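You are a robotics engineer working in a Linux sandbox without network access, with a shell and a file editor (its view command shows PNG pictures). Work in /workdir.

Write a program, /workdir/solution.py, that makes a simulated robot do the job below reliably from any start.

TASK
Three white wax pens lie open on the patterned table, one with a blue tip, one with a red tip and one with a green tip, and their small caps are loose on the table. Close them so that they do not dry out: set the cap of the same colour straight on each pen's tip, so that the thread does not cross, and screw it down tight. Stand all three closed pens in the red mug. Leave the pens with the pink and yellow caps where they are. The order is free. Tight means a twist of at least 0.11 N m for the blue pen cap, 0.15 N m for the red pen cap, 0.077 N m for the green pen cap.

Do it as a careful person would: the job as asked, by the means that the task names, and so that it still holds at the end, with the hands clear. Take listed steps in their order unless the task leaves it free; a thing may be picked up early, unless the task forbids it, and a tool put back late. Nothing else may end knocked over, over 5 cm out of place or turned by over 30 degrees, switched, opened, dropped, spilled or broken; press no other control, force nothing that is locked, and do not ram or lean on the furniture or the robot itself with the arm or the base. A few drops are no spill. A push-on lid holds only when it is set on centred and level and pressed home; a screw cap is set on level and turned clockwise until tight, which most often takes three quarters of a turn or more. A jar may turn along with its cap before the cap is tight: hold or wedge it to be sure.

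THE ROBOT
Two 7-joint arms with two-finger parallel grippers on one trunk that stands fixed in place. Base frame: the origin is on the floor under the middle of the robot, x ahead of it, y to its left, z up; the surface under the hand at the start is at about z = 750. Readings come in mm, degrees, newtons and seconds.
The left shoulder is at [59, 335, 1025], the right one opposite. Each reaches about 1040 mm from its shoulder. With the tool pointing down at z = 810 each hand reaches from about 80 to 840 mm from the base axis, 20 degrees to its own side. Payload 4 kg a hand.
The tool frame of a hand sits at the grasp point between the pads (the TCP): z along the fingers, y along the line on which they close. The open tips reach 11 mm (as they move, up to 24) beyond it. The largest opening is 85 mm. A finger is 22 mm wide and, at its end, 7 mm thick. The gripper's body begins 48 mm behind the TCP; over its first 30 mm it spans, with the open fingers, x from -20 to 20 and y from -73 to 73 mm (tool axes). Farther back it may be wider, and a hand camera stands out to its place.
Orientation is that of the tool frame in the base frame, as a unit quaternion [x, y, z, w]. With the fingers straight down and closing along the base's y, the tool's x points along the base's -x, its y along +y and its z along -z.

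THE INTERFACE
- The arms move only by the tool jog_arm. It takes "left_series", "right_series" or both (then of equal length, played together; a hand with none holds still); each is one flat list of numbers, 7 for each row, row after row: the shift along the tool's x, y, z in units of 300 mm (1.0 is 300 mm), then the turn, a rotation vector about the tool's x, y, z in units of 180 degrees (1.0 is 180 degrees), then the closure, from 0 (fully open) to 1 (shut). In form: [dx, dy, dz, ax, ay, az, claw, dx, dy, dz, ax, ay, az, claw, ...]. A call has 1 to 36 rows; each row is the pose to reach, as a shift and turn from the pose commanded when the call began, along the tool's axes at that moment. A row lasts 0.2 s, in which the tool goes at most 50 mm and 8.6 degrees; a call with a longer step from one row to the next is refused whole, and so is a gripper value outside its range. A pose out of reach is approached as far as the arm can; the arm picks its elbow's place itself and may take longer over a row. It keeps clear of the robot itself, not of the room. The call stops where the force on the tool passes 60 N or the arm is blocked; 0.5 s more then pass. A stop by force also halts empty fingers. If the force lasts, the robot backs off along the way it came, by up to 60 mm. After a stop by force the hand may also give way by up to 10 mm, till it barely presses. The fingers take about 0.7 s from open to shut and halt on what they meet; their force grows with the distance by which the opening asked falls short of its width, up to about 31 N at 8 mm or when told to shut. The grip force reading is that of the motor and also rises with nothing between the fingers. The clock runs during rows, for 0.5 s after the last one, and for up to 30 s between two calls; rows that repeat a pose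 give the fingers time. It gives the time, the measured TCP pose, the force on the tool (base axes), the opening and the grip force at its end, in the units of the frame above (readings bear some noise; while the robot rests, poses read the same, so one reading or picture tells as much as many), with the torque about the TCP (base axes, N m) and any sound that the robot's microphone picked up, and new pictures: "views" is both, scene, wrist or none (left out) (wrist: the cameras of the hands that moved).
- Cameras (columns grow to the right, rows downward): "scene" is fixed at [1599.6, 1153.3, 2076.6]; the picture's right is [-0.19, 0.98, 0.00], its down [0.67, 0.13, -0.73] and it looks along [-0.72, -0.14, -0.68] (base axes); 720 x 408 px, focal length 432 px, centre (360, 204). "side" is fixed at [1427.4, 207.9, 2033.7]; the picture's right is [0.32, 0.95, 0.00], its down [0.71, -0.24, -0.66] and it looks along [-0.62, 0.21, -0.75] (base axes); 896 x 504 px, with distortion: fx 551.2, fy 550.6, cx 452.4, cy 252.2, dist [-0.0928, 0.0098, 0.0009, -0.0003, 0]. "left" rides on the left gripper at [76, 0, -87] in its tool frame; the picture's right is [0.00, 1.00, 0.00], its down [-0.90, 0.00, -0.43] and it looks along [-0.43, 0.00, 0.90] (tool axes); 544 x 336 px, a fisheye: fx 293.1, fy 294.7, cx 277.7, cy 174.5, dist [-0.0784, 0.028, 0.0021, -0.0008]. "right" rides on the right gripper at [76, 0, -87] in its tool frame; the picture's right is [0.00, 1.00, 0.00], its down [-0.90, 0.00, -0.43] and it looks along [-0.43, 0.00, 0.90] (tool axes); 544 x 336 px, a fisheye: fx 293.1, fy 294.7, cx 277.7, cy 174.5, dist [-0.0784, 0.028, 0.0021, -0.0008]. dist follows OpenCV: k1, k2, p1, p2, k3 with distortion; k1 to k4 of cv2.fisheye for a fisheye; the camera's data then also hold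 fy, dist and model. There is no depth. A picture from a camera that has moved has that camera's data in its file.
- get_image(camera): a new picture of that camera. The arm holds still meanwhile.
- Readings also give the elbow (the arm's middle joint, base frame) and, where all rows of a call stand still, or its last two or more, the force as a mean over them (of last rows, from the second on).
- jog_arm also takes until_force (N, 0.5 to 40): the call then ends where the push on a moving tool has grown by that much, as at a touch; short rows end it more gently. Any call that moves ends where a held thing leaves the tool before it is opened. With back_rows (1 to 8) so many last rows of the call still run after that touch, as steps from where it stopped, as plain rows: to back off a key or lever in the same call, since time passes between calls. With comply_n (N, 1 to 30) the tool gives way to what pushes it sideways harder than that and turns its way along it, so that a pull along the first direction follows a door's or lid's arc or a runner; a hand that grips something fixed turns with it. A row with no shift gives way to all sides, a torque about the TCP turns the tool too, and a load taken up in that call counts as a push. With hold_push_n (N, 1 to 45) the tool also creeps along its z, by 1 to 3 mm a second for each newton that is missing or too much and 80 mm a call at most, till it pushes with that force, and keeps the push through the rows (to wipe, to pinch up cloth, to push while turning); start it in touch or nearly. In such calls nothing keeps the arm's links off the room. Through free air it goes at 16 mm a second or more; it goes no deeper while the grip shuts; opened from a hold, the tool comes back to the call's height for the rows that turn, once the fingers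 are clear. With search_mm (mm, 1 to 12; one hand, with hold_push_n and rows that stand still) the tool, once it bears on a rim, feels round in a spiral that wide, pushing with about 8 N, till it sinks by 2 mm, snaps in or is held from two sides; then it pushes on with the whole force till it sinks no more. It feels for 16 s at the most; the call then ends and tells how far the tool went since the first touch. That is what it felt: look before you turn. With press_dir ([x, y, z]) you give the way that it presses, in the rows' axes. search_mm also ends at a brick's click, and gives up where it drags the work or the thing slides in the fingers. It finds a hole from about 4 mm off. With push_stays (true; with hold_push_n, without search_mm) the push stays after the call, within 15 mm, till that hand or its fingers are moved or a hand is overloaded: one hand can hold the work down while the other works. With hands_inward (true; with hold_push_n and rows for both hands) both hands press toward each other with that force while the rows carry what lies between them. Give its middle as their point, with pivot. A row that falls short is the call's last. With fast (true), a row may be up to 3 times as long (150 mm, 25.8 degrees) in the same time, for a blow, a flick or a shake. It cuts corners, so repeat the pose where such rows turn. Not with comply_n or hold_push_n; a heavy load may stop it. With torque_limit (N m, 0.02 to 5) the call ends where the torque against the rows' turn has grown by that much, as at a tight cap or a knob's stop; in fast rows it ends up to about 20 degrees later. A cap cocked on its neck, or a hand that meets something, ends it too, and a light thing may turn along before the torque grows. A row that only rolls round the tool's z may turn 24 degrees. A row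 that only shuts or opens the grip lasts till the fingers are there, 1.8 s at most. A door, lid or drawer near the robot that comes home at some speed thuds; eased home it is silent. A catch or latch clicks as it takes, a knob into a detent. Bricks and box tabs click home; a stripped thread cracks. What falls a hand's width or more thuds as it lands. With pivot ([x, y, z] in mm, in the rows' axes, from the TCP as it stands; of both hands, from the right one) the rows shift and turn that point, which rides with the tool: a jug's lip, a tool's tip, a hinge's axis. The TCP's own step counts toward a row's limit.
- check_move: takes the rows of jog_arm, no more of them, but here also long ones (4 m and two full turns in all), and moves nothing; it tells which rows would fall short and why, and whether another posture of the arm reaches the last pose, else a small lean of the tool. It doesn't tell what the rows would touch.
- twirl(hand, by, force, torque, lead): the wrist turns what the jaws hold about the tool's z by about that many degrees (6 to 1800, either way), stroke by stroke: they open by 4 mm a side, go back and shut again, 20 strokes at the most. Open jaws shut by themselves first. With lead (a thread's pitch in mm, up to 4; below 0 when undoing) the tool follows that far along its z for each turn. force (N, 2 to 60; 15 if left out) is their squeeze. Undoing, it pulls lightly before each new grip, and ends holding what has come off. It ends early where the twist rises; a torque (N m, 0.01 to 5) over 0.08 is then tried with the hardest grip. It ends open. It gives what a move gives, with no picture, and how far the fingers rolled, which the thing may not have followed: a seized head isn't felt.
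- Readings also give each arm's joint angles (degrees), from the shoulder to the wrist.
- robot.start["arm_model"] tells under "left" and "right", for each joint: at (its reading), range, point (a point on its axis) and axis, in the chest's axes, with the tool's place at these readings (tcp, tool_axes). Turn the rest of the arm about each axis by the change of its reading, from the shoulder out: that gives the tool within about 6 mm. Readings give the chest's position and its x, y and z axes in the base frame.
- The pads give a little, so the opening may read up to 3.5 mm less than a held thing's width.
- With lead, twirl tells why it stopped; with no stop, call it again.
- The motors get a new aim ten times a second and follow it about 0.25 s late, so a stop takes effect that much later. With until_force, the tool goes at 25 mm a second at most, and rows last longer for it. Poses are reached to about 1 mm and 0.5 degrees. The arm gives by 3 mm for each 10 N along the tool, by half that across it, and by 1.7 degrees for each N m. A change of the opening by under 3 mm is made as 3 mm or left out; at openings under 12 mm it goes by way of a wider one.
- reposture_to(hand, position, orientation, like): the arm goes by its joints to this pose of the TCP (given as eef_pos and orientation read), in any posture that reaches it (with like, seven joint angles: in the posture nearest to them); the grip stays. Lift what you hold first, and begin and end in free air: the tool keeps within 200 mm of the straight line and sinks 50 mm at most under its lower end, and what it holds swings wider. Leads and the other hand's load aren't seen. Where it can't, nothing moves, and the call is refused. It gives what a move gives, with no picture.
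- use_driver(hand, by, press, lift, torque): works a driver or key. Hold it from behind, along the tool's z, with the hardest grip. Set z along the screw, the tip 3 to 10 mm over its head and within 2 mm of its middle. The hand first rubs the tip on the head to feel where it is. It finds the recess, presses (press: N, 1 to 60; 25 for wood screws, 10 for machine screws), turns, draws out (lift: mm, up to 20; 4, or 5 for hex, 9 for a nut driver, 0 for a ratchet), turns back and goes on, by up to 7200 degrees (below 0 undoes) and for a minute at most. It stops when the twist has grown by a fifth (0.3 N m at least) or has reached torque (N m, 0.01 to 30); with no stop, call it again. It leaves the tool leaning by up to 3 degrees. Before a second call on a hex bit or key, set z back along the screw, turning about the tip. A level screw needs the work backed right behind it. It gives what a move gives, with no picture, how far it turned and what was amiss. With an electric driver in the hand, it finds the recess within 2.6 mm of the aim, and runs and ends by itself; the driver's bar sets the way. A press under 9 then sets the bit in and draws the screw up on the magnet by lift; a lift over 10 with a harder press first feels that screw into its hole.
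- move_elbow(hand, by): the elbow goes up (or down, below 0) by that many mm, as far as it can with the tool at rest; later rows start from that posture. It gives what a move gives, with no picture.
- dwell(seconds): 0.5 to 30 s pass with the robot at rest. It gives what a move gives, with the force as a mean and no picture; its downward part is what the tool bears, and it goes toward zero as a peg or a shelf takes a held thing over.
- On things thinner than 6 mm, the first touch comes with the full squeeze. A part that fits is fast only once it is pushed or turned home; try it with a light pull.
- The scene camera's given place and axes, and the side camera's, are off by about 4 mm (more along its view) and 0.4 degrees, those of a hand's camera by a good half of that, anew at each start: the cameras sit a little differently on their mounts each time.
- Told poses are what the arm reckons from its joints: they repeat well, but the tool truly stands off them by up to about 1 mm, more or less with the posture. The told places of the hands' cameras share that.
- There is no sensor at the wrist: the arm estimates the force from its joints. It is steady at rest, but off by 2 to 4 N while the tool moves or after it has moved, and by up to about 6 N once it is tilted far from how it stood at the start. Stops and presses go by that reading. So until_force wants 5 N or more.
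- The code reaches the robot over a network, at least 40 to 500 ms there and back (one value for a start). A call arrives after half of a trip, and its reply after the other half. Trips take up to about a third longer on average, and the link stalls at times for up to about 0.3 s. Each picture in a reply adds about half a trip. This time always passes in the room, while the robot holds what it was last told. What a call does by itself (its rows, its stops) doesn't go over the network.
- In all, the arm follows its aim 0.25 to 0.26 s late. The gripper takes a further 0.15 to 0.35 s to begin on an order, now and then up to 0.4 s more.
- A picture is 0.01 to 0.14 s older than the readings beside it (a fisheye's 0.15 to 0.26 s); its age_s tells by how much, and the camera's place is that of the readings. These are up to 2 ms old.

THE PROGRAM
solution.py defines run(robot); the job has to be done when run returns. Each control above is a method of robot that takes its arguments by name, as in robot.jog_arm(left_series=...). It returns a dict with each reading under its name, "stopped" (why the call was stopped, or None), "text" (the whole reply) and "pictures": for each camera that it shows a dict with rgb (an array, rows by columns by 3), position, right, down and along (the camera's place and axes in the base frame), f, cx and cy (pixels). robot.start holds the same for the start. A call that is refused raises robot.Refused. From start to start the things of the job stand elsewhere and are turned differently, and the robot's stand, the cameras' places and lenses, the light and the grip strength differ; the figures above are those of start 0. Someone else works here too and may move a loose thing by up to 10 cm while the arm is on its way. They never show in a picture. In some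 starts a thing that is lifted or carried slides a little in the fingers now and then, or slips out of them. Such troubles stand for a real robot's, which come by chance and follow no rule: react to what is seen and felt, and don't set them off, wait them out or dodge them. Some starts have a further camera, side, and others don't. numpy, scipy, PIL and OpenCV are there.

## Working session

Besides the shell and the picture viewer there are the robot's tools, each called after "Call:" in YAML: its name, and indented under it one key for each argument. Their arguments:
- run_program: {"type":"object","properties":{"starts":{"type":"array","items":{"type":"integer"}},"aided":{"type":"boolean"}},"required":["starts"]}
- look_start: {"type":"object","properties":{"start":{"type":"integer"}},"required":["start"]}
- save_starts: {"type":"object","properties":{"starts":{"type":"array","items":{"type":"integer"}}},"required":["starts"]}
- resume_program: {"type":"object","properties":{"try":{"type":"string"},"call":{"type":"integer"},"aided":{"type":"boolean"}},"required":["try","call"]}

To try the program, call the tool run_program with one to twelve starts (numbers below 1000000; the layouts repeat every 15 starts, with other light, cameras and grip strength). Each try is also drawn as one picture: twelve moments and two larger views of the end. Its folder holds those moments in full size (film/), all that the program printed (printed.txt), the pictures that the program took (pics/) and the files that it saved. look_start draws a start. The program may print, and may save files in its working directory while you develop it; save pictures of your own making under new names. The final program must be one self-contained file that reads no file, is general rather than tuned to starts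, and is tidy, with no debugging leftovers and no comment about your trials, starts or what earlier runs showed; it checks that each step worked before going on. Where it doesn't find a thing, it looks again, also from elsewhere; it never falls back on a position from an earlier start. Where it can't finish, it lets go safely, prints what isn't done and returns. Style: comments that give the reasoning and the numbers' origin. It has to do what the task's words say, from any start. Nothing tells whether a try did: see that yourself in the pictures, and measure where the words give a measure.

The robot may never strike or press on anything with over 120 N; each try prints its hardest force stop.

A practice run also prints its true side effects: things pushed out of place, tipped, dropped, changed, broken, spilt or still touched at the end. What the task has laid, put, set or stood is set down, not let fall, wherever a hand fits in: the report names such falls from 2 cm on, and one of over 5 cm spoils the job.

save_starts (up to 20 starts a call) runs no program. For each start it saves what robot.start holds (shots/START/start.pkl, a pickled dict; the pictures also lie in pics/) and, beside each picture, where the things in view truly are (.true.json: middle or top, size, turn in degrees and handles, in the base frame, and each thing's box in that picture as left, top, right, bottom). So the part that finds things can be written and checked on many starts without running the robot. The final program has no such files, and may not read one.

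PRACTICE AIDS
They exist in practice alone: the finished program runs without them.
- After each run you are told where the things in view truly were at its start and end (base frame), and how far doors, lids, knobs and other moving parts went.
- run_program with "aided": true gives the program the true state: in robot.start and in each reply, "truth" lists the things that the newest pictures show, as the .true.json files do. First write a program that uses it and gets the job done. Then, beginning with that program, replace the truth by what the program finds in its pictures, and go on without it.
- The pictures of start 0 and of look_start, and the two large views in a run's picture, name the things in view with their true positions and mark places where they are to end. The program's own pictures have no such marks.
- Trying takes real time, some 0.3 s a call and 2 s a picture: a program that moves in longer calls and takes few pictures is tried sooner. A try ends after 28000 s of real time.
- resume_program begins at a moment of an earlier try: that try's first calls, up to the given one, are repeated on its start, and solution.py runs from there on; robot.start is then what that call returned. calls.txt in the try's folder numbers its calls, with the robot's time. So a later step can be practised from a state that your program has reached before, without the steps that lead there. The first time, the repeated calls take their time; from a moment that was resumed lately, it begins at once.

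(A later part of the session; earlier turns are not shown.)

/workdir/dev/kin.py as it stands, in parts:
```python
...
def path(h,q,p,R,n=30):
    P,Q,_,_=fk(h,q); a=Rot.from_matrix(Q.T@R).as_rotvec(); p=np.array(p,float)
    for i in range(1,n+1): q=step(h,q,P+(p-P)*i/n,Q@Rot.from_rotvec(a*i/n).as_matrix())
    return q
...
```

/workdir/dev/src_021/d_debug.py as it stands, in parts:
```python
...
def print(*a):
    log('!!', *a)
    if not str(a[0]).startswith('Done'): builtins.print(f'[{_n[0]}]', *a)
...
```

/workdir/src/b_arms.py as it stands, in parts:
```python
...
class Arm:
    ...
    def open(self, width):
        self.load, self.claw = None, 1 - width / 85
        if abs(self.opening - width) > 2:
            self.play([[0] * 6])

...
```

Call:
run_program:
  starts: [300,301,302,303,304,305,306,307,308,309,310,311]
  aided: false

```text
start 300: the program ran to its end; ended at 469 s after 222 calls; force stops 0; side effects: none; picture: runs/025_start300/film.png
truly, at the start (base frame, mm): blue wax pen middle [749.0, 63.0, 761.0], turned 110.0 degrees; mug top [388.0, -206.0, 757.0], turned -106.0 degrees; drying block middle [31.0, 2060.0, 823.0], turned 151.0 degrees; red wax pen middle [435.0, 230.0, 761.0], turned -90.0 degrees; green wax pen middle [435.0, 30.0, 761.0], turned -90.0 degrees; mug middle [383.0, -223.0, 797.0], turned -106.0 degrees; green pen cap middle [410.0, -70.0, 764.0], turned -90.0 degrees; red pen cap middle [410.0, 130.0, 764.0], turned -90.0 degrees; blue pen cap middle [615.0, -90.0, 764.0], turned -90.0 degrees; sponge middle [620.0, -320.0, 766.0]; plain candle middle [729.0, 158.0, 761.0], turned 101.0 degrees; dial middle [620.0, -450.0, 798.0], turned to 0.0 degrees (shut 0.0, open 355.0); stained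 paper towel middle [728.0, 87.0, 750.0], its own corners [[846.0, 75.0, 750.0], [688.0, 198.0, 750.0], [611.0, 99.0, 750.0], [769.0, -24.0, 750.0]], 100% lying open
truly, at the end (base frame, mm): blue wax pen middle [402.0, -221.0, 812.0], turned -2.0 degrees; mug top [388.0, -206.0, 757.0], turned -106.0 degrees; drying block middle [31.0, 2060.0, 823.0], turned 151.0 degrees; red wax pen middle [395.0, -186.0, 812.0], turned -90.0 degrees; green wax pen middle [368.0, -207.0, 812.0], turned -10.0 degrees; blue pen cap middle [402.0, -221.0, 858.0], turned 73.0 degrees; green pen cap middle [368.0, -207.0, 858.0], turned 114.0 degrees; red pen cap middle [395.0, -186.0, 858.0], turned -8.0 degrees; mug middle [383.0, -223.0, 797.0], turned -106.0 degrees; dial middle [620.0, -450.0, 798.0], turned to 0.0 degrees (shut 0.0, open 355.0); sponge middle [620.0, -320.0, 766.0]; kitchen timer middle [620.0, -450.0, 767.0], turned -90.0 degrees; pink wax pen middle [660.0, 500.0, 761.0], turned 84.0 degrees; pink pen cap middle [705.0, 496.0, 761.0], turned 84.0 degrees; yellow wax pen middle [695.0, 558.0, 761.0], turned 97.0 degrees; plain candle middle [729.0, 158.0, 761.0], turned 101.0 degrees
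truly, parts that move: dial turns from 0 (shut) to 355 (open) degrees: 0 at the start, 0 to 0 on the way, 0 at the end
Done: the blue pen is closed tight and stands in the mug
Done: the green pen is closed tight and stands in the mug
Done: the red pen is closed tight and stands in the mug

start 301: the program ran to its end; ended at 467 s after 227 calls; force stops 0; side effects: none; picture: runs/025_start301/film.png
truly, at the start (base frame, mm): blue wax pen middle [749.0, 113.0, 761.0], turned 110.0 degrees; mug top [386.0, -154.0, 757.0], turned 125.0 degrees; drying block middle [-174.0, 2096.0, 823.0], turned -70.0 degrees; red wax pen middle [435.0, 280.0, 761.0], turned -90.0 degrees; green wax pen middle [435.0, 80.0, 761.0], turned -90.0 degrees; mug middle [376.0, -139.0, 797.0], turned 125.0 degrees; sponge middle [620.0, -270.0, 766.0]; red pen cap middle [410.0, 180.0, 764.0], turned -90.0 degrees; blue pen cap middle [615.0, -40.0, 764.0], turned -90.0 degrees; green pen cap middle [410.0, -20.0, 764.0], turned -90.0 degrees; dial middle [620.0, -400.0, 798.0], turned to 0.0 degrees (shut 0.0, open 355.0); kitchen timer middle [620.0, -400.0, 767.0], turned -90.0 degrees; plain candle middle [729.0, 208.0, 761.0], turned 101.0 degrees; stained paper towel middle [728.0, 137.0, 750.0], its own corners [[846.0, 125.0, 750.0], [688.0, 248.0, 750.0], [611.0, 149.0, 750.0], [769.0, 26.0, 750.0]], 100% lying open; gold palette middle [831.0, 295.0, 756.0], turned -90.0 degrees; pink wax pen middle [660.0, 550.0, 761.0], turned 84.0 degrees
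truly, at the end (base frame, mm): blue wax pen middle [400.0, -167.0, 812.0], turned -10.0 degrees; mug top [386.0, -154.0, 757.0], turned 125.0 degrees; drying block middle [-174.0, 2096.0, 823.0], turned -70.0 degrees; red wax pen middle [395.0, -134.0, 812.0], turned -99.0 degrees; green wax pen middle [367.0, -151.0, 812.0], turned -10.0 degrees; blue pen cap middle [400.0, -167.0, 858.0], turned 43.0 degrees; green pen cap middle [367.0, -151.0, 858.0], turned 112.0 degrees; red pen cap middle [395.0, -134.0, 857.0], turned -24.0 degrees; mug middle [376.0, -139.0, 797.0], turned 125.0 degrees; dial middle [620.0, -400.0, 798.0], turned to 0.0 degrees (shut 0.0, open 355.0); sponge middle [620.0, -270.0, 766.0]; kitchen timer middle [620.0, -400.0, 767.0], turned -90.0 degrees; pink wax pen middle [660.0, 550.0, 761.0], turned 84.0 degrees; plain candle middle [729.0, 208.0, 761.0], turned 101.0 degrees
truly, parts that move: dial turns from 0 (shut) to 355 (open) degrees: 0 at the start, 0 to 0 on the way, 0 at the end
Done: the blue pen is closed tight and stands in the mug
Done: the green pen is closed tight and stands in the mug
Done: the red pen is closed tight and stands in the mug

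start 302: the program ran to its end; ended at 481 s after 230 calls; force stops 0; side effects: none; picture: runs/025_start302/film.png
truly, at the start (base frame, mm): blue wax pen middle [749.0, 13.0, 761.0], turned 110.0 degrees; mug top [556.0, -224.0, 757.0], turned -16.0 degrees; drying block middle [-115.0, 2008.0, 823.0], turned -16.0 degrees; red wax pen middle [435.0, 180.0, 761.0], turned -90.0 degrees; green wax pen middle [435.0, -20.0, 761.0], turned -90.0 degrees; red pen cap middle [410.0, 80.0, 764.0], turned -90.0 degrees; mug middle [573.0, -229.0, 797.0], turned -16.0 degrees; plain candle middle [729.0, 108.0, 761.0], turned 101.0 degrees; green pen cap middle [410.0, -120.0, 764.0], turned -90.0 degrees; sponge middle [620.0, -370.0, 766.0]; stained paper towel middle [728.0, 37.0, 750.0], its own corners [[846.0, 25.0, 750.0], [688.0, 148.0, 750.0], [611.0, 49.0, 750.0], [769.0, -74.0, 750.0]], 100% lying open; blue pen cap middle [615.0, -140.0, 764.0], turned -90.0 degrees; dial middle [620.0, -500.0, 798.0], turned to 0.0 degrees (shut 0.0, open 355.0); pink wax pen middle [660.0, 450.0, 761.0], turned 84.0 degrees; gold palette middle [831.0, 195.0, 756.0], turned -90.0 degrees; paper tissue middle [802.0, 306.0, 750.0], its own corners [[859.0, 352.0, 750.0], [739.0, 345.0, 750.0], [745.0, 260.0, 750.0], [864.0, 267.0, 750.0]], 100% lying open
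truly, at the end (base frame, mm): blue wax pen middle [536.0, -230.0, 812.0], turned 1.0 degrees; mug top [556.0, -224.0, 757.0], turned -16.0 degrees; drying block middle [-115.0, 2008.0, 823.0], turned -16.0 degrees; red wax pen middle [556.0, -202.0, 812.0], turned -80.0 degrees; green wax pen middle [572.0, -237.0, 812.0], turned 0.0 degrees; blue pen cap middle [536.0, -230.0, 857.0], turned 159.0 degrees; green pen cap middle [572.0, -237.0, 858.0], turned 77.0 degrees; red pen cap middle [556.0, -202.0, 857.0], turned -5.0 degrees; mug middle [573.0, -229.0, 797.0], turned -16.0 degrees; sponge middle [620.0, -370.0, 766.0]; dial middle [620.0, -500.0, 798.0], turned to 0.0 degrees (shut 0.0, open 355.0); kitchen timer middle [620.0, -500.0, 767.0], turned -90.0 degrees; pink wax pen middle [660.0, 450.0, 761.0], turned 84.0 degrees; pink pen cap middle [705.0, 446.0, 761.0], turned 84.0 degrees; short candle middle [650.0, 562.0, 761.0], turned 101.0 degrees; yellow wax pen middle [695.0, 508.0, 761.0], turned 97.0 degrees
truly, parts that move: dial turns from 0 (shut) to 355 (open) degrees: 0 at the start, 0 to 0 on the way, 0 at the end
Done: the blue pen is closed tight and stands in the mug
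Done: the green pen is closed tight and stands in the mug
Done: the red pen is closed tight and stands in the mug

start 303: the program ran to its end; ended at 459 s after 230 calls; force stops 0; side effects: none; picture: runs/025_start303/film.png
truly, at the start (base frame, mm): blue wax pen middle [799.0, 64.0, 761.0], turned 110.0 degrees; mug top [521.0, -390.0, 757.0], turned 155.0 degrees; drying block middle [67.0, 2051.0, 823.0], turned 34.0 degrees; red wax pen middle [485.0, 230.0, 761.0], turned -90.0 degrees; green wax pen middle [485.0, 30.0, 761.0], turned -90.0 degrees; red pen cap middle [460.0, 130.0, 764.0], turned -90.0 degrees; green pen cap middle [460.0, -70.0, 764.0], turned -90.0 degrees; mug middle [505.0, -382.0, 797.0], turned 155.0 degrees; blue pen cap middle [665.0, -90.0, 764.0], turned -90.0 degrees; sponge middle [670.0, -320.0, 766.0]; plain candle middle [779.0, 159.0, 761.0], turned 101.0 degrees; dial middle [670.0, -450.0, 798.0], turned to 0.0 degrees (shut 0.0, open 355.0); stained paper towel middle [778.0, 87.0, 750.0], its own corners [[895.0, 75.0, 750.0], [738.0, 198.0, 750.0], [661.0, 99.0, 750.0], [819.0, -24.0, 750.0]], 100% lying open; kitchen timer middle [670.0, -450.0, 767.0], turned -90.0 degrees; gold palette middle [881.0, 246.0, 756.0], turned -90.0 degrees; pink wax pen middle [710.0, 501.0, 761.0], turned 84.0 degrees
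truly, at the end (base frame, mm): blue wax pen middle [541.0, -397.0, 812.0], turned 17.0 degrees; mug top [521.0, -390.0, 757.0], turned 155.0 degrees; drying block middle [67.0, 2051.0, 823.0], turned 34.0 degrees; red wax pen middle [522.0, -368.0, 812.0], turned -80.0 degrees; green wax pen middle [501.0, -395.0, 812.0], turned 10.0 degrees; green pen cap middle [501.0, -395.0, 858.0], turned 87.0 degrees; red pen cap middle [522.0, -368.0, 857.0], turned 6.0 degrees; blue pen cap middle [541.0, -397.0, 858.0], turned 86.0 degrees; mug middle [505.0, -382.0, 797.0], turned 155.0 degrees; dial middle [670.0, -450.0, 798.0], turned to 0.0 degrees (shut 0.0, open 355.0); sponge middle [670.0, -320.0, 766.0]; kitchen timer middle [670.0, -450.0, 767.0], turned -90.0 degrees; pink wax pen middle [710.0, 501.0, 761.0], turned 84.0 degrees
truly, parts that move: dial turns from 0 (shut) to 355 (open) degrees: 0 at the start, 0 to 0 on the way, 0 at the end
Done: the blue pen is closed tight and stands in the mug
Done: the green pen is closed tight and stands in the mug
Done: the red pen is closed tight and stands in the mug

start 304: the program ran to its end; ended at 485 s after 225 calls; force stops 0; side effects: none; picture: runs/025_start304/film.png
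truly, at the start (base frame, mm): blue wax pen middle [749.0, 13.0, 761.0], turned 110.0 degrees; mug top [496.0, -186.0, 757.0], turned 12.0 degrees; drying block middle [63.0, 2007.0, 823.0], turned -13.0 degrees; red wax pen middle [435.0, 180.0, 761.0], turned -90.0 degrees; green wax pen middle [435.0, -20.0, 761.0], turned -90.0 degrees; mug middle [513.0, -182.0, 797.0], turned 12.0 degrees; red pen cap middle [410.0, 80.0, 764.0], turned -90.0 degrees; green pen cap middle [410.0, -120.0, 764.0], turned -90.0 degrees; plain candle middle [729.0, 108.0, 761.0], turned 101.0 degrees; blue pen cap middle [615.0, -140.0, 764.0], turned -90.0 degrees; sponge middle [620.0, -370.0, 766.0]; stained paper towel middle [728.0, 37.0, 750.0], its own corners [[846.0, 25.0, 750.0], [688.0, 148.0, 750.0], [611.0, 49.0, 750.0], [769.0, -74.0, 750.0]], 100% lying open; dial middle [620.0, -500.0, 798.0], turned to 0.0 degrees (shut 0.0, open 355.0); pink wax pen middle [660.0, 450.0, 761.0], turned 84.0 degrees; paper tissue middle [802.0, 306.0, 750.0], its own corners [[859.0, 352.0, 750.0], [739.0, 345.0, 750.0], [745.0, 260.0, 750.0], [864.0, 267.0, 750.0]], 100% lying open; gold palette middle [831.0, 195.0, 756.0], turned -90.0 degrees
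truly, at the end (base frame, mm): blue wax pen middle [511.0, -201.0, 812.0], turned -6.0 degrees; mug top [496.0, -186.0, 757.0], turned 12.0 degrees; drying block middle [63.0, 2007.0, 823.0], turned -13.0 degrees; red wax pen middle [504.0, -165.0, 812.0], turned 80.0 degrees; green wax pen middle [477.0, -185.0, 812.0], turned -11.0 degrees; green pen cap middle [477.0, -185.0, 858.0], turned 81.0 degrees; blue pen cap middle [511.0, -201.0, 857.0], turned -178.0 degrees; red pen cap middle [504.0, -165.0, 858.0], turned 158.0 degrees; mug middle [513.0, -182.0, 797.0], turned 12.0 degrees; sponge middle [620.0, -370.0, 766.0]; dial middle [620.0, -500.0, 798.0], turned to 0.0 degrees (shut 0.0, open 355.0); kitchen timer middle [620.0, -500.0, 767.0], turned -90.0 degrees; pink wax pen middle [660.0, 450.0, 761.0], turned 84.0 degrees; pink pen cap middle [705.0, 446.0, 761.0], turned 84.0 degrees; short candle middle [650.0, 562.0, 761.0], turned 101.0 degrees; yellow wax pen middle [695.0, 508.0, 761.0], turned 97.0 degrees
truly, parts that move: dial turns from 0 (shut) to 355 (open) degrees: 0 at the start, 0 to 0 on the way, 0 at the end
Done: the blue pen is closed tight and stands in the mug
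Done: the green pen is closed tight and stands in the mug
Done: the red pen is closed tight and stands in the mug

start 305: the program ran to its end; ended at 498 s after 220 calls; force stops 0; side effects: none; picture: runs/025_start305/film.png
truly, at the start (base frame, mm): blue wax pen middle [749.0, 13.0, 761.0], turned 110.0 degrees; mug top [711.0, -251.0, 757.0], turned 75.0 degrees; drying block middle [-51.0, 1990.0, 823.0], turned -82.0 degrees; red wax pen middle [435.0, 180.0, 761.0], turned -90.0 degrees; green wax pen middle [435.0, -20.0, 761.0], turned -90.0 degrees; red pen cap middle [410.0, 80.0, 764.0], turned -90.0 degrees; green pen cap middle [410.0, -120.0, 764.0], turned -90.0 degrees; blue pen cap middle [615.0, -140.0, 764.0], turned -90.0 degrees; mug middle [716.0, -234.0, 797.0], turned 75.0 degrees; plain candle middle [729.0, 108.0, 761.0], turned 101.0 degrees; sponge middle [620.0, -370.0, 766.0]; stained paper towel middle [728.0, 37.0, 750.0], its own corners [[846.0, 25.0, 750.0], [688.0, 148.0, 750.0], [611.0, 49.0, 750.0], [769.0, -74.0, 750.0]], 100% lying open; dial middle [620.0, -500.0, 798.0], turned to 0.0 degrees (shut 0.0, open 355.0); gold palette middle [831.0, 195.0, 756.0], turned -90.0 degrees; pink wax pen middle [660.0, 450.0, 761.0], turned 84.0 degrees; paper tissue middle [802.0, 306.0, 750.0], its own corners [[859.0, 352.0, 750.0], [739.0, 345.0, 750.0], [745.0, 260.0, 750.0], [864.0, 267.0, 750.0]], 100% lying open
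truly, at the end (base frame, mm): blue wax pen middle [695.0, -265.0, 812.0], turned 36.0 degrees; mug top [711.0, -251.0, 757.0], turned 75.0 degrees; drying block middle [-51.0, 1990.0, 823.0], turned -82.0 degrees; red wax pen middle [704.0, -230.0, 812.0], turned 120.0 degrees; green wax pen middle [729.0, -257.0, 812.0], turned 30.0 degrees; sponge middle [620.0, -370.0, 766.0]; blue pen cap middle [695.0, -265.0, 858.0], turned 107.0 degrees; dial middle [620.0, -500.0, 798.0], turned to 0.0 degrees (shut 0.0, open 355.0); red pen cap middle [704.0, -230.0, 857.0], turned -164.0 degrees; kitchen timer middle [620.0, -500.0, 767.0], turned -90.0 degrees; green pen cap middle [729.0, -257.0, 858.0], turned 114.0 degrees; pink wax pen middle [660.0, 450.0, 761.0], turned 84.0 degrees; mug middle [716.0, -234.0, 797.0], turned 75.0 degrees; pink pen cap middle [705.0, 446.0, 761.0], turned 84.0 degrees; short candle middle [650.0, 562.0, 761.0], turned 101.0 degrees; yellow wax pen middle [695.0, 508.0, 761.0], turned 97.0 degrees
truly, parts that move: dial turns from 0 (shut) to 355 (open) degrees: 0 at the start, 0 to 0 on the way, 0 at the end; kitchen scale tare button slides from 0 (shut) to 2 (open) mm: -0 at the start, -0 to -0 on the way, -0 at the end
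Done: the blue pen is closed tight and stands in the mug
Done: the green pen is closed tight and stands in the mug
Done: the red pen is closed tight and stands in the mug

start 306: the program ran to its end; ended at 570 s after 246 calls; force stops 0; side effects: none; picture: runs/025_start306/film.png
truly, at the start (base frame, mm): blue wax pen middle [799.0, 64.0, 761.0], turned 110.0 degrees; mug top [594.0, -183.0, 757.0], turned -162.0 degrees; drying block middle [-58.0, 2046.0, 823.0], turned -36.0 degrees; red wax pen middle [485.0, 230.0, 761.0], turned -90.0 degrees; green wax pen middle [485.0, 30.0, 761.0], turned -90.0 degrees; mug middle [577.0, -189.0, 797.0], turned -162.0 degrees; green pen cap middle [460.0, -70.0, 764.0], turned -90.0 degrees; blue pen cap middle [665.0, -90.0, 764.0], turned -90.0 degrees; red pen cap middle [460.0, 130.0, 764.0], turned -90.0 degrees; sponge middle [670.0, -320.0, 766.0]; dial middle [670.0, -450.0, 798.0], turned to 0.0 degrees (shut 0.0, open 355.0); kitchen timer middle [670.0, -450.0, 767.0], turned -90.0 degrees; plain candle middle [779.0, 159.0, 761.0], turned 101.0 degrees; pink wax pen middle [710.0, 501.0, 761.0], turned 84.0 degrees; stained paper towel middle [778.0, 87.0, 750.0], its own corners [[895.0, 75.0, 750.0], [738.0, 198.0, 750.0], [661.0, 99.0, 750.0], [819.0, -24.0, 750.0]], 100% lying open
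truly, at the end (base frame, mm): blue wax pen middle [574.0, -190.0, 812.0], turned 16.0 degrees; mug top [594.0, -183.0, 757.0], turned -162.0 degrees; drying block middle [-58.0, 2046.0, 823.0], turned -36.0 degrees; red wax pen middle [595.0, -161.0, 812.0], turned -80.0 degrees; green wax pen middle [610.0, -195.0, 812.0], turned 0.0 degrees; blue pen cap middle [574.0, -190.0, 858.0], turned -176.0 degrees; green pen cap middle [610.0, -195.0, 858.0], turned 78.0 degrees; red pen cap middle [595.0, -161.0, 858.0], turned -1.0 degrees; mug middle [577.0, -189.0, 797.0], turned -162.0 degrees; dial middle [670.0, -450.0, 798.0], turned to 0.0 degrees (shut 0.0, open 355.0); sponge middle [670.0, -320.0, 766.0]; kitchen timer middle [670.0, -450.0, 767.0], turned -90.0 degrees; pink wax pen middle [710.0, 501.0, 761.0], turned 84.0 degrees
truly, parts that move: dial turns from 0 (shut) to 355 (open) degrees: 0 at the start, 0 to 0 on the way, 0 at the end
Done: the blue pen is closed tight and stands in the mug
Done: the green pen is closed tight and stands in the mug
Done: the red pen is closed tight and stands in the mug

start 307: the program ran to its end; ended at 480 s after 222 calls; force stops 0; side effects: none; picture: runs/025_start307/film.png
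truly, at the start (base frame, mm): blue wax pen middle [799.0, 13.0, 761.0], turned 110.0 degrees; mug top [476.0, -366.0, 757.0], turned -65.0 degrees; drying block middle [102.0, 1991.0, 823.0], turned -77.0 degrees; red wax pen middle [485.0, 180.0, 761.0], turned -90.0 degrees; green wax pen middle [485.0, -20.0, 761.0], turned -90.0 degrees; red pen cap middle [460.0, 80.0, 764.0], turned -90.0 degrees; mug middle [484.0, -382.0, 797.0], turned -65.0 degrees; green pen cap middle [460.0, -120.0, 764.0], turned -90.0 degrees; plain candle middle [779.0, 108.0, 761.0], turned 101.0 degrees; blue pen cap middle [665.0, -140.0, 764.0], turned -90.0 degrees; sponge middle [670.0, -370.0, 766.0]; stained paper towel middle [778.0, 37.0, 750.0], its own corners [[896.0, 25.0, 750.0], [738.0, 148.0, 750.0], [661.0, 49.0, 750.0], [819.0, -74.0, 750.0]], 100% lying open; dial middle [670.0, -500.0, 798.0], turned to 0.0 degrees (shut 0.0, open 355.0); pink wax pen middle [710.0, 450.0, 761.0], turned 84.0 degrees; kitchen timer middle [670.0, -500.0, 767.0], turned -90.0 degrees; pink pen cap middle [755.0, 446.0, 761.0], turned 84.0 degrees
truly, at the end (base frame, mm): blue wax pen middle [491.0, -379.0, 812.0], turned 11.0 degrees; mug top [476.0, -366.0, 757.0], turned -65.0 degrees; drying block middle [102.0, 1991.0, 823.0], turned -77.0 degrees; red wax pen middle [479.0, -347.0, 812.0], turned -90.0 degrees; green wax pen middle [455.0, -369.0, 812.0], turned 0.0 degrees; green pen cap middle [455.0, -369.0, 858.0], turned 77.0 degrees; red pen cap middle [479.0, -347.0, 858.0], turned -13.0 degrees; blue pen cap middle [491.0, -379.0, 858.0], turned 72.0 degrees; mug middle [484.0, -382.0, 797.0], turned -65.0 degrees; sponge middle [670.0, -370.0, 766.0]; dial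 middle [670.0, -500.0, 798.0], turned to 0.0 degrees (shut 0.0, open 355.0); kitchen timer middle [670.0, -500.0, 767.0], turned -90.0 degrees; pink wax pen middle [710.0, 450.0, 761.0], turned 84.0 degrees
truly, parts that move: dial turns from 0 (shut) to 355 (open) degrees: 0 at the start, 0 to 0 on the way, 0 at the end
Done: the blue pen is closed tight and stands in the mug
Done: the green pen is closed tight and stands in the mug
Done: the red pen is closed tight and stands in the mug

start 308: the program ran to its end; ended at 516 s after 222 calls; force stops 0; side effects: none; picture: runs/025_start308/film.png
truly, at the start (base frame, mm): blue wax pen middle [799.0, 13.0, 761.0], turned 110.0 degrees; mug top [533.0, -347.0, 757.0], turned 71.0 degrees; drying block middle [12.0, 2020.0, 823.0], turned -110.0 degrees; red wax pen middle [485.0, 180.0, 761.0], turned -90.0 degrees; green wax pen middle [485.0, -20.0, 761.0], turned -90.0 degrees; mug middle [539.0, -330.0, 797.0], turned 71.0 degrees; green pen cap middle [460.0, -120.0, 764.0], turned -90.0 degrees; blue pen cap middle [665.0, -140.0, 764.0], turned -90.0 degrees; red pen cap middle [460.0, 80.0, 764.0], turned -90.0 degrees; sponge middle [670.0, -370.0, 766.0]; dial middle [670.0, -500.0, 798.0], turned to 0.0 degrees (shut 0.0, open 355.0); kitchen timer middle [670.0, -500.0, 767.0], turned -90.0 degrees
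truly, at the end (base frame, mm): blue wax pen middle [514.0, -355.0, 812.0], turned 18.0 degrees; mug top [533.0, -347.0, 757.0], turned 71.0 degrees; drying block middle [12.0, 2020.0, 823.0], turned -110.0 degrees; red wax pen middle [535.0, -326.0, 812.0], turned -75.0 degrees; green wax pen middle [552.0, -359.0, 812.0], turned 5.0 degrees; blue pen cap middle [514.0, -355.0, 858.0], turned 80.0 degrees; red pen cap middle [535.0, -326.0, 858.0], turned 5.0 degrees; green pen cap middle [552.0, -359.0, 858.0], turned 69.0 degrees; mug middle [539.0, -330.0, 797.0], turned 71.0 degrees; sponge middle [670.0, -370.0, 766.0]; dial middle [670.0, -500.0, 798.0], turned to 0.0 degrees (shut 0.0, open 355.0); kitchen timer middle [670.0, -500.0, 767.0], turned -90.0 degrees; pink wax pen middle [710.0, 450.0, 761.0], turned 84.0 degrees
truly, parts that move: dial turns from 0 (shut) to 355 (open) degrees: 0 at the start, 0 to 0 on the way, 0 at the end
Done: the blue pen is closed tight and stands in the mug
Done: the green pen is closed tight and stands in the mug
Done: the red pen is closed tight and stands in the mug

start 309: the program ran to its end; ended at 478 s after 242 calls; force stops 0; side effects: none; picture: runs/025_start309/film.png
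truly, at the start (base frame, mm): blue wax pen middle [749.0, 63.0, 761.0], turned 110.0 degrees; mug top [396.0, -346.0, 757.0], turned 72.0 degrees; drying block middle [-63.0, 2047.0, 823.0], turned 38.0 degrees; red wax pen middle [435.0, 230.0, 761.0], turned -90.0 degrees; green wax pen middle [435.0, 30.0, 761.0], turned -90.0 degrees; mug middle [401.0, -329.0, 797.0], turned 72.0 degrees; sponge middle [620.0, -320.0, 766.0]; blue pen cap middle [615.0, -90.0, 764.0], turned -90.0 degrees; green pen cap middle [410.0, -70.0, 764.0], turned -90.0 degrees; red pen cap middle [410.0, 130.0, 764.0], turned -90.0 degrees; dial middle [620.0, -450.0, 798.0], turned to 0.0 degrees (shut 0.0, open 355.0); kitchen timer middle [620.0, -450.0, 767.0], turned -90.0 degrees; plain candle middle [729.0, 158.0, 761.0], turned 101.0 degrees; stained paper towel middle [728.0, 87.0, 750.0], its own corners [[846.0, 75.0, 750.0], [688.0, 198.0, 750.0], [611.0, 99.0, 750.0], [769.0, -24.0, 750.0]], 100% lying open
truly, at the end (base frame, mm): blue wax pen middle [375.0, -353.0, 812.0], turned -8.0 degrees; mug top [396.0, -346.0, 757.0], turned 72.0 degrees; drying block middle [-63.0, 2047.0, 823.0], turned 38.0 degrees; red wax pen middle [395.0, -327.0, 812.0], turned -80.0 degrees; green wax pen middle [413.0, -360.0, 812.0], turned -10.0 degrees; red pen cap middle [395.0, -327.0, 858.0], turned 21.0 degrees; blue pen cap middle [375.0, -353.0, 857.0], turned 61.0 degrees; green pen cap middle [413.0, -360.0, 858.0], turned 66.0 degrees; mug middle [401.0, -329.0, 797.0], turned 72.0 degrees; dial middle [620.0, -450.0, 798.0], turned to 0.0 degrees (shut 0.0, open 355.0); sponge middle [620.0, -320.0, 766.0]; kitchen timer middle [620.0, -450.0, 767.0], turned -90.0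 degrees; pink wax pen middle [660.0, 500.0, 761.0], turned 84.0 degrees; pink pen cap middle [705.0, 496.0, 761.0], turned 84.0 degrees; yellow wax pen middle [695.0, 558.0, 761.0], turned 97.0 degrees; plain candle middle [729.0, 158.0, 761.0], turned 101.0 degrees
truly, parts that move: dial turns from 0 (shut) to 355 (open) degrees: 0 at the start, 0 to 0 on the way, 0 at the end
Done: the blue pen is closed tight and stands in the mug
Done: the green pen is closed tight and stands in the mug
Done: the red pen is closed tight and stands in the mug

start 310: the program ran to its end; ended at 475 s after 228 calls; force stops 0; side effects: none; picture: runs/025_start310/film.png
truly, at the start (base frame, mm): blue wax pen middle [749.0, 64.0, 761.0], turned 110.0 degrees; mug top [377.0, -163.0, 757.0], turned -96.0 degrees; drying block middle [-9.0, 2060.0, 823.0], turned -49.0 degrees; red wax pen middle [435.0, 230.0, 761.0], turned -90.0 degrees; green wax pen middle [435.0, 30.0, 761.0], turned -90.0 degrees; red pen cap middle [410.0, 130.0, 764.0], turned -90.0 degrees; mug middle [375.0, -181.0, 797.0], turned -96.0 degrees; blue pen cap middle [615.0, -90.0, 764.0], turned -90.0 degrees; green pen cap middle [410.0, -70.0, 764.0], turned -90.0 degrees; sponge middle [620.0, -320.0, 766.0]; plain candle middle [729.0, 159.0, 761.0], turned 101.0 degrees; stained paper towel middle [728.0, 87.0, 750.0], its own corners [[845.0, 75.0, 750.0], [688.0, 198.0, 750.0], [611.0, 99.0, 750.0], [769.0, -24.0, 750.0]], 100% lying open; dial middle [620.0, -450.0, 798.0], turned to 0.0 degrees (shut 0.0, open 355.0); kitchen timer middle [620.0, -450.0, 767.0], turned -90.0 degrees; pink wax pen middle [660.0, 501.0, 761.0], turned 84.0 degrees; gold palette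 middle [831.0, 246.0, 756.0], turned -90.0 degrees
truly, at the end (base frame, mm): blue wax pen middle [391.0, -177.0, 812.0], turned -8.0 degrees; mug top [377.0, -163.0, 757.0], turned -96.0 degrees; drying block middle [-9.0, 2060.0, 823.0], turned -49.0 degrees; red wax pen middle [381.0, -143.0, 812.0], turned -90.0 degrees; green wax pen middle [356.0, -165.0, 812.0], turned -10.0 degrees; blue pen cap middle [391.0, -177.0, 857.0], turned 61.0 degrees; green pen cap middle [356.0, -165.0, 858.0], turned 141.0 degrees; red pen cap middle [381.0, -143.0, 858.0], turned -12.0 degrees; mug middle [375.0, -181.0, 797.0], turned -96.0 degrees; dial middle [620.0, -450.0, 798.0], turned to 0.0 degrees (shut 0.0, open 355.0); sponge middle [620.0, -320.0, 766.0]; kitchen timer middle [620.0, -450.0, 767.0], turned -90.0 degrees; pink wax pen middle [660.0, 501.0, 761.0], turned 84.0 degrees; pink pen cap middle [704.0, 496.0, 761.0], turned 84.0 degrees; plain candle middle [729.0, 159.0, 761.0], turned 101.0 degrees; yellow wax pen middle [695.0, 558.0, 761.0], turned 97.0 degrees
truly, parts that move: dial turns from 0 (shut) to 355 (open) degrees: 0 at the start, 0 to 0 on the way, 0 at the end
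Done: the blue pen is closed tight and stands in the mug
Done: the green pen is closed tight and stands in the mug
Done: the red pen is closed tight and stands in the mug

start 311: the program ran to its end; ended at 501 s after 243 calls; force stops 0; side effects: none; picture: runs/025_start311/film.png
truly, at the start (base frame, mm): blue wax pen middle [699.0, 63.0, 761.0], turned 110.0 degrees; mug top [336.0, -289.0, 757.0], turned -35.0 degrees; drying block middle [-141.0, 2073.0, 823.0], turned -87.0 degrees; red wax pen middle [385.0, 230.0, 761.0], turned -90.0 degrees; green wax pen middle [385.0, 30.0, 761.0], turned -90.0 degrees; blue pen cap middle [565.0, -90.0, 764.0], turned -90.0 degrees; red pen cap middle [360.0, 130.0, 764.0], turned -90.0 degrees; plain candle middle [679.0, 158.0, 761.0], turned 101.0 degrees; sponge middle [570.0, -320.0, 766.0]; stained paper towel middle [678.0, 87.0, 750.0], its own corners [[796.0, 75.0, 750.0], [638.0, 198.0, 750.0], [561.0, 99.0, 750.0], [719.0, -24.0, 750.0]], 100% lying open; green pen cap middle [360.0, -70.0, 764.0], turned -90.0 degrees; mug middle [351.0, -299.0, 797.0], turned -35.0 degrees; dial middle [570.0, -450.0, 798.0], turned to 0.0 degrees (shut 0.0, open 355.0); gold palette middle [781.0, 245.0, 756.0], turned -90.0 degrees; kitchen timer middle [570.0, -450.0, 767.0], turned -90.0 degrees; crumpled tissue middle [773.0, 10.0, 757.0]
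truly, at the end (base frame, mm): blue wax pen middle [318.0, -292.0, 812.0], turned -10.0 degrees; mug top [336.0, -289.0, 757.0], turned -35.0 degrees; drying block middle [-141.0, 2073.0, 823.0], turned -87.0 degrees; red wax pen middle [341.0, -267.0, 812.0], turned -90.0 degrees; green wax pen middle [353.0, -301.0, 812.0], turned -10.0 degrees; green pen cap middle [353.0, -301.0, 858.0], turned 67.0 degrees; red pen cap middle [341.0, -267.0, 858.0], turned 0.0 degrees; blue pen cap middle [318.0, -292.0, 857.0], turned 65.0 degrees; mug middle [351.0, -299.0, 797.0], turned -35.0 degrees; dial middle [570.0, -450.0, 798.0], turned to 0.0 degrees (shut 0.0, open 355.0); sponge middle [570.0, -320.0, 766.0]; kitchen timer middle [570.0, -450.0, 767.0], turned -90.0 degrees; pink wax pen middle [610.0, 500.0, 761.0], turned 84.0 degrees; pink pen cap middle [655.0, 496.0, 761.0], turned 84.0 degrees; plain candle middle [679.0, 158.0, 761.0], turned 101.0 degrees; yellow wax pen middle [645.0, 558.0, 761.0], turned 97.0 degrees
truly, parts that move: dial turns from 0 (shut) to 355 (open) degrees: 0 at the start, 0 to 0 on the way, 0 at the end
Done: the blue pen is closed tight and stands in the mug
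Done: the green pen is closed tight and stands in the mug
Done: the red pen is closed tight and stands in the mug
```

```bash
cd /workdir && ls runs/025_start300 && ls runs/025_start300/film && grep -n -i twirl runs/025_start300/calls.txt | cut -c1-400; for d in runs/025_*; do echo "$d twirls $(grep -c twirl $d/calls.txt) troubles $(grep -c Trouble $d/printed.txt)"; done; grep -h -i twirl runs/024_start201/log.txt | cut -c1-500
```

```text
calls.txt
film
film.png
pics
printed.txt
solution.py
00_0s.png
01_29s.png
02_59s.png
03_77s.png
04_113s.png
05_135s.png
06_173s.png
07_206s.png
08_272s.png
09_321s.png
10_400s.png
11_469s.png
47:47 112.8 s twirl
118:118 256.5 s twirl
191:191 399.8 s twirl
runs/025_start300 twirls 3 troubles 0
runs/025_start301 twirls 3 troubles 0
runs/025_start302 twirls 3 troubles 0
runs/025_start303 twirls 3 troubles 0
runs/025_start304 twirls 3 troubles 0
runs/025_start305 twirls 3 troubles 0
runs/025_start306 twirls 3 troubles 0
runs/025_start307 twirls 3 troubles 0
runs/025_start308 twirls 3 troubles 0
runs/025_start309 twirls 3 troubles 0
runs/025_start310 twirls 3 troubles 0
runs/025_start311 twirls 3 troubles 0
  [52] 119.2 twirl r [477.   29.4 955.5] op 22.4 34.1 F [-0.2  2.4  1. ] [ 46  33  16  79 -17  65 -37] fingers rolled: 73.0 strokes: 3 stopped: the twist at the wrist rose to the torque asked for
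  [123] 254.9 twirl r [479.   44.4 957.3] op 21.6 34.3 F [0.7 0.1 0.9] [ 48  38  12  68  -8  74 -38] fingers rolled: 72.0 strokes: 3 stopped: the twist at the wrist rose to the torque asked for
  [194] 386.4 twirl r [477.1  45.6 957.5] op 21.6 34.1 F [ 0.1  2.8 -0.4] [44 39  4 67 -2 75 -6] fingers rolled: 103.0 strokes: 3 stopped: the twist at the wrist rose to the torque asked for
```

View /workdir/runs/025_start306/film.png

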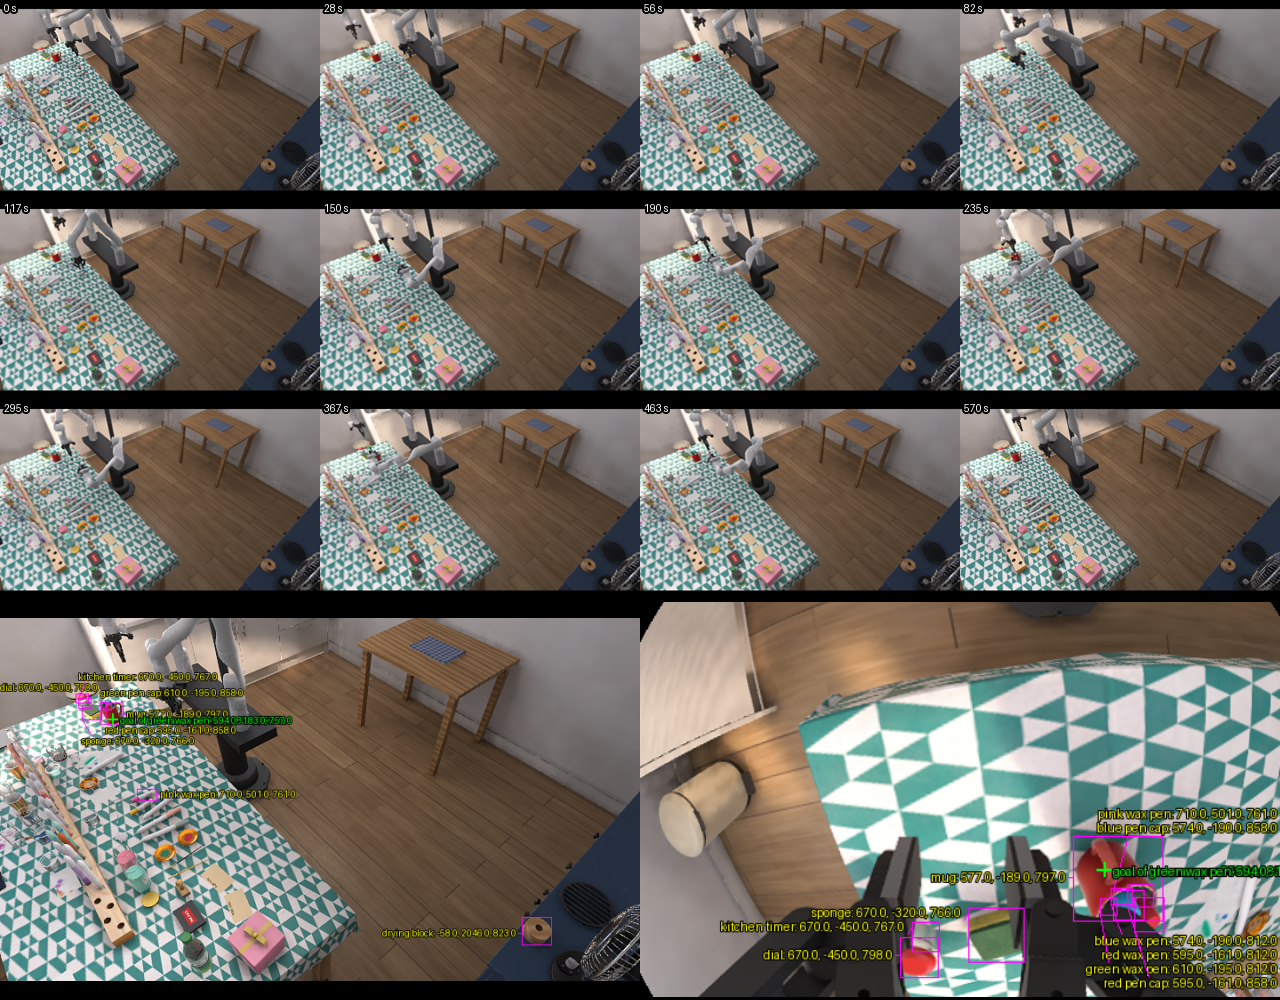

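```bash
cd /workdir && sed -n 44,56p runs/025_start300/calls.txt; ls runs/025_start300/pics | head -30; ls runs/025_start300/pics | wc -l; grep -c get_image runs/025_start300/calls.txt
```

```text
44 94.9 s jog_arm
45 96.6 s jog_arm
46 97.9 s jog_arm
47 112.8 s twirl
48 114.3 s jog_arm
49 115.8 s jog_arm
50 117.1 s jog_arm
51 117.3 s get_image
52 117.7 s get_image
53 119.3 s jog_arm
54 123.4 s reposture_to
55 124.9 s jog_arm
56 127.6 s jog_arm
000_left.json
000_left.png
000_right.json
000_right.png
000_scene.json
000_scene.png
000_side.json
000_side.png
003_left.json
003_left.png
005_right.json
005_right.png
008_left.json
008_left.png
011_left.json
011_left.png
015_left.json
015_left.png
026_right.json
026_right.png
029_right.json
029_right.png
036_right.json
036_right.png
041_left.json
041_left.png
043_left.json
043_left.png
044_right.json
044_right.png
142
67
```

```bash
cd /workdir && cat > dev/final_check.py <<'E'
import sys,glob,os,cv2,numpy as np
rows=[]
for d in sorted(glob.glob(sys.argv[1])):
    tw=[int(l.split()[0]) for l in open(d+'/calls.txt') if 'twirl' in l]
    L=sorted(glob.glob(d+'/pics/*_left.png'));R=sorted(glob.glob(d+'/pics/*_right.png'))
    n=lambda p:int(os.path.basename(p).split('_')[0])
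    ims=[]
    for t in tw[-3:]:
        p=next((p for p in L if t<n(p)<t+9),None)
        ims.append(cv2.resize(cv2.imread(p)[0:170,222:332],(110,170)) if p else np.zeros((170,110,3),np.uint8))
    ims.append(cv2.resize(cv2.imread(R[-1]),(275,170),interpolation=cv2.INTER_AREA))
    r=np.hstack(ims);cv2.putText(r,d.split('start')[1],(335,16),0,0.55,(0,0,255),2);rows.append(r)
    print(d,tw,n(R[-1]),len(L),len(R))
cv2.imwrite('v/a.png',np.vstack([np.hstack(rows[i:i+2]) for i in range(0,len(rows),2)]))
E
python3 dev/final_check.py 'runs/025_*'
```

```text
runs/025_start300 [47, 118, 191] 258 31 38
runs/025_start301 [47, 118, 196] 263 33 38
runs/025_start302 [57, 128, 199] 267 31 40
runs/025_start303 [55, 126, 199] 266 33 39
runs/025_start304 [47, 119, 194] 262 32 38
runs/025_start305 [47, 118, 189] 256 30 38
runs/025_start306 [73, 144, 215] 287 36 44
runs/025_start307 [47, 118, 191] 259 31 38
runs/025_start308 [47, 118, 191] 260 31 38
runs/025_start309 [49, 136, 211] 278 32 44
runs/025_start310 [47, 119, 197] 264 33 38
runs/025_start311 [51, 132, 212] 281 35 42
```

View /workdir/v/a.png

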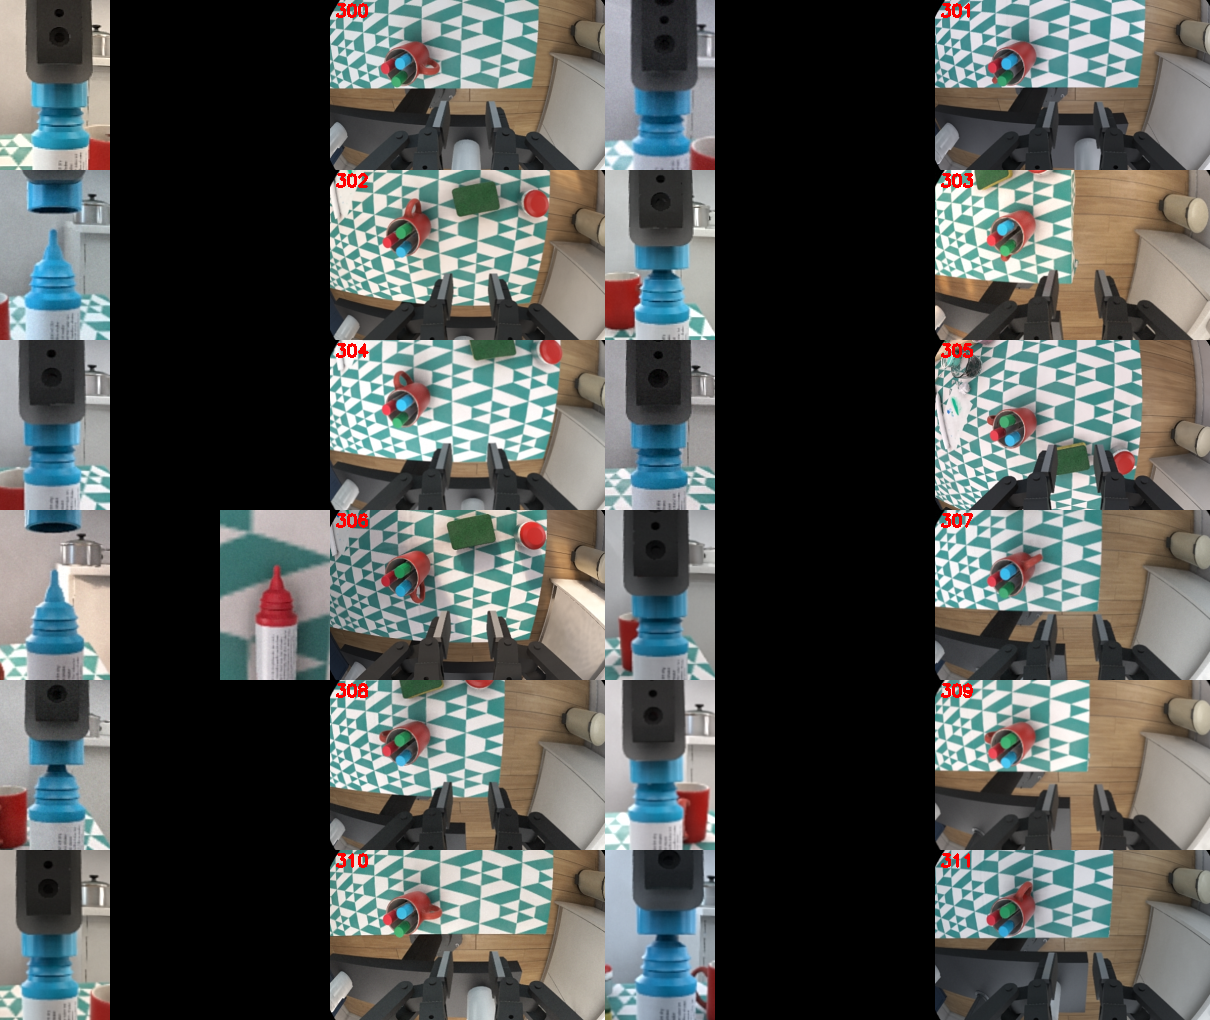

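```bash
cd /workdir && cat > dev/final_check.py <<'E'
import sys,glob,os,cv2,numpy as np
rows=[]
for d in sorted(glob.glob(sys.argv[1])):
    calls=[l.split()[-1] for l in open(d+'/calls.txt') if l.split() and l.split()[0].isdigit()]
    P=[p for p in sorted(glob.glob(d+'/pics/*.png')) if not os.path.basename(p).startswith('000')]
    assert len(P)==calls.count('get_image'),(len(P),calls.count('get_image'))
    ims=[cv2.imread(P[calls[:i].count('get_image')])[20:200,212:342] for i,c in enumerate(calls) if c=='twirl'][-3:]
    r=np.hstack(ims);cv2.putText(r,d.split('start')[1],(2,16),0,0.55,(0,0,255),2);rows.append(r)
cv2.imwrite('v/a.png',np.vstack([np.hstack(rows[i:i+3]) for i in range(0,len(rows),3)]))
E
python3 dev/final_check.py 'runs/025_*'; diff solution.py runs/025_start300/solution.py && echo same
```

```text
same
```

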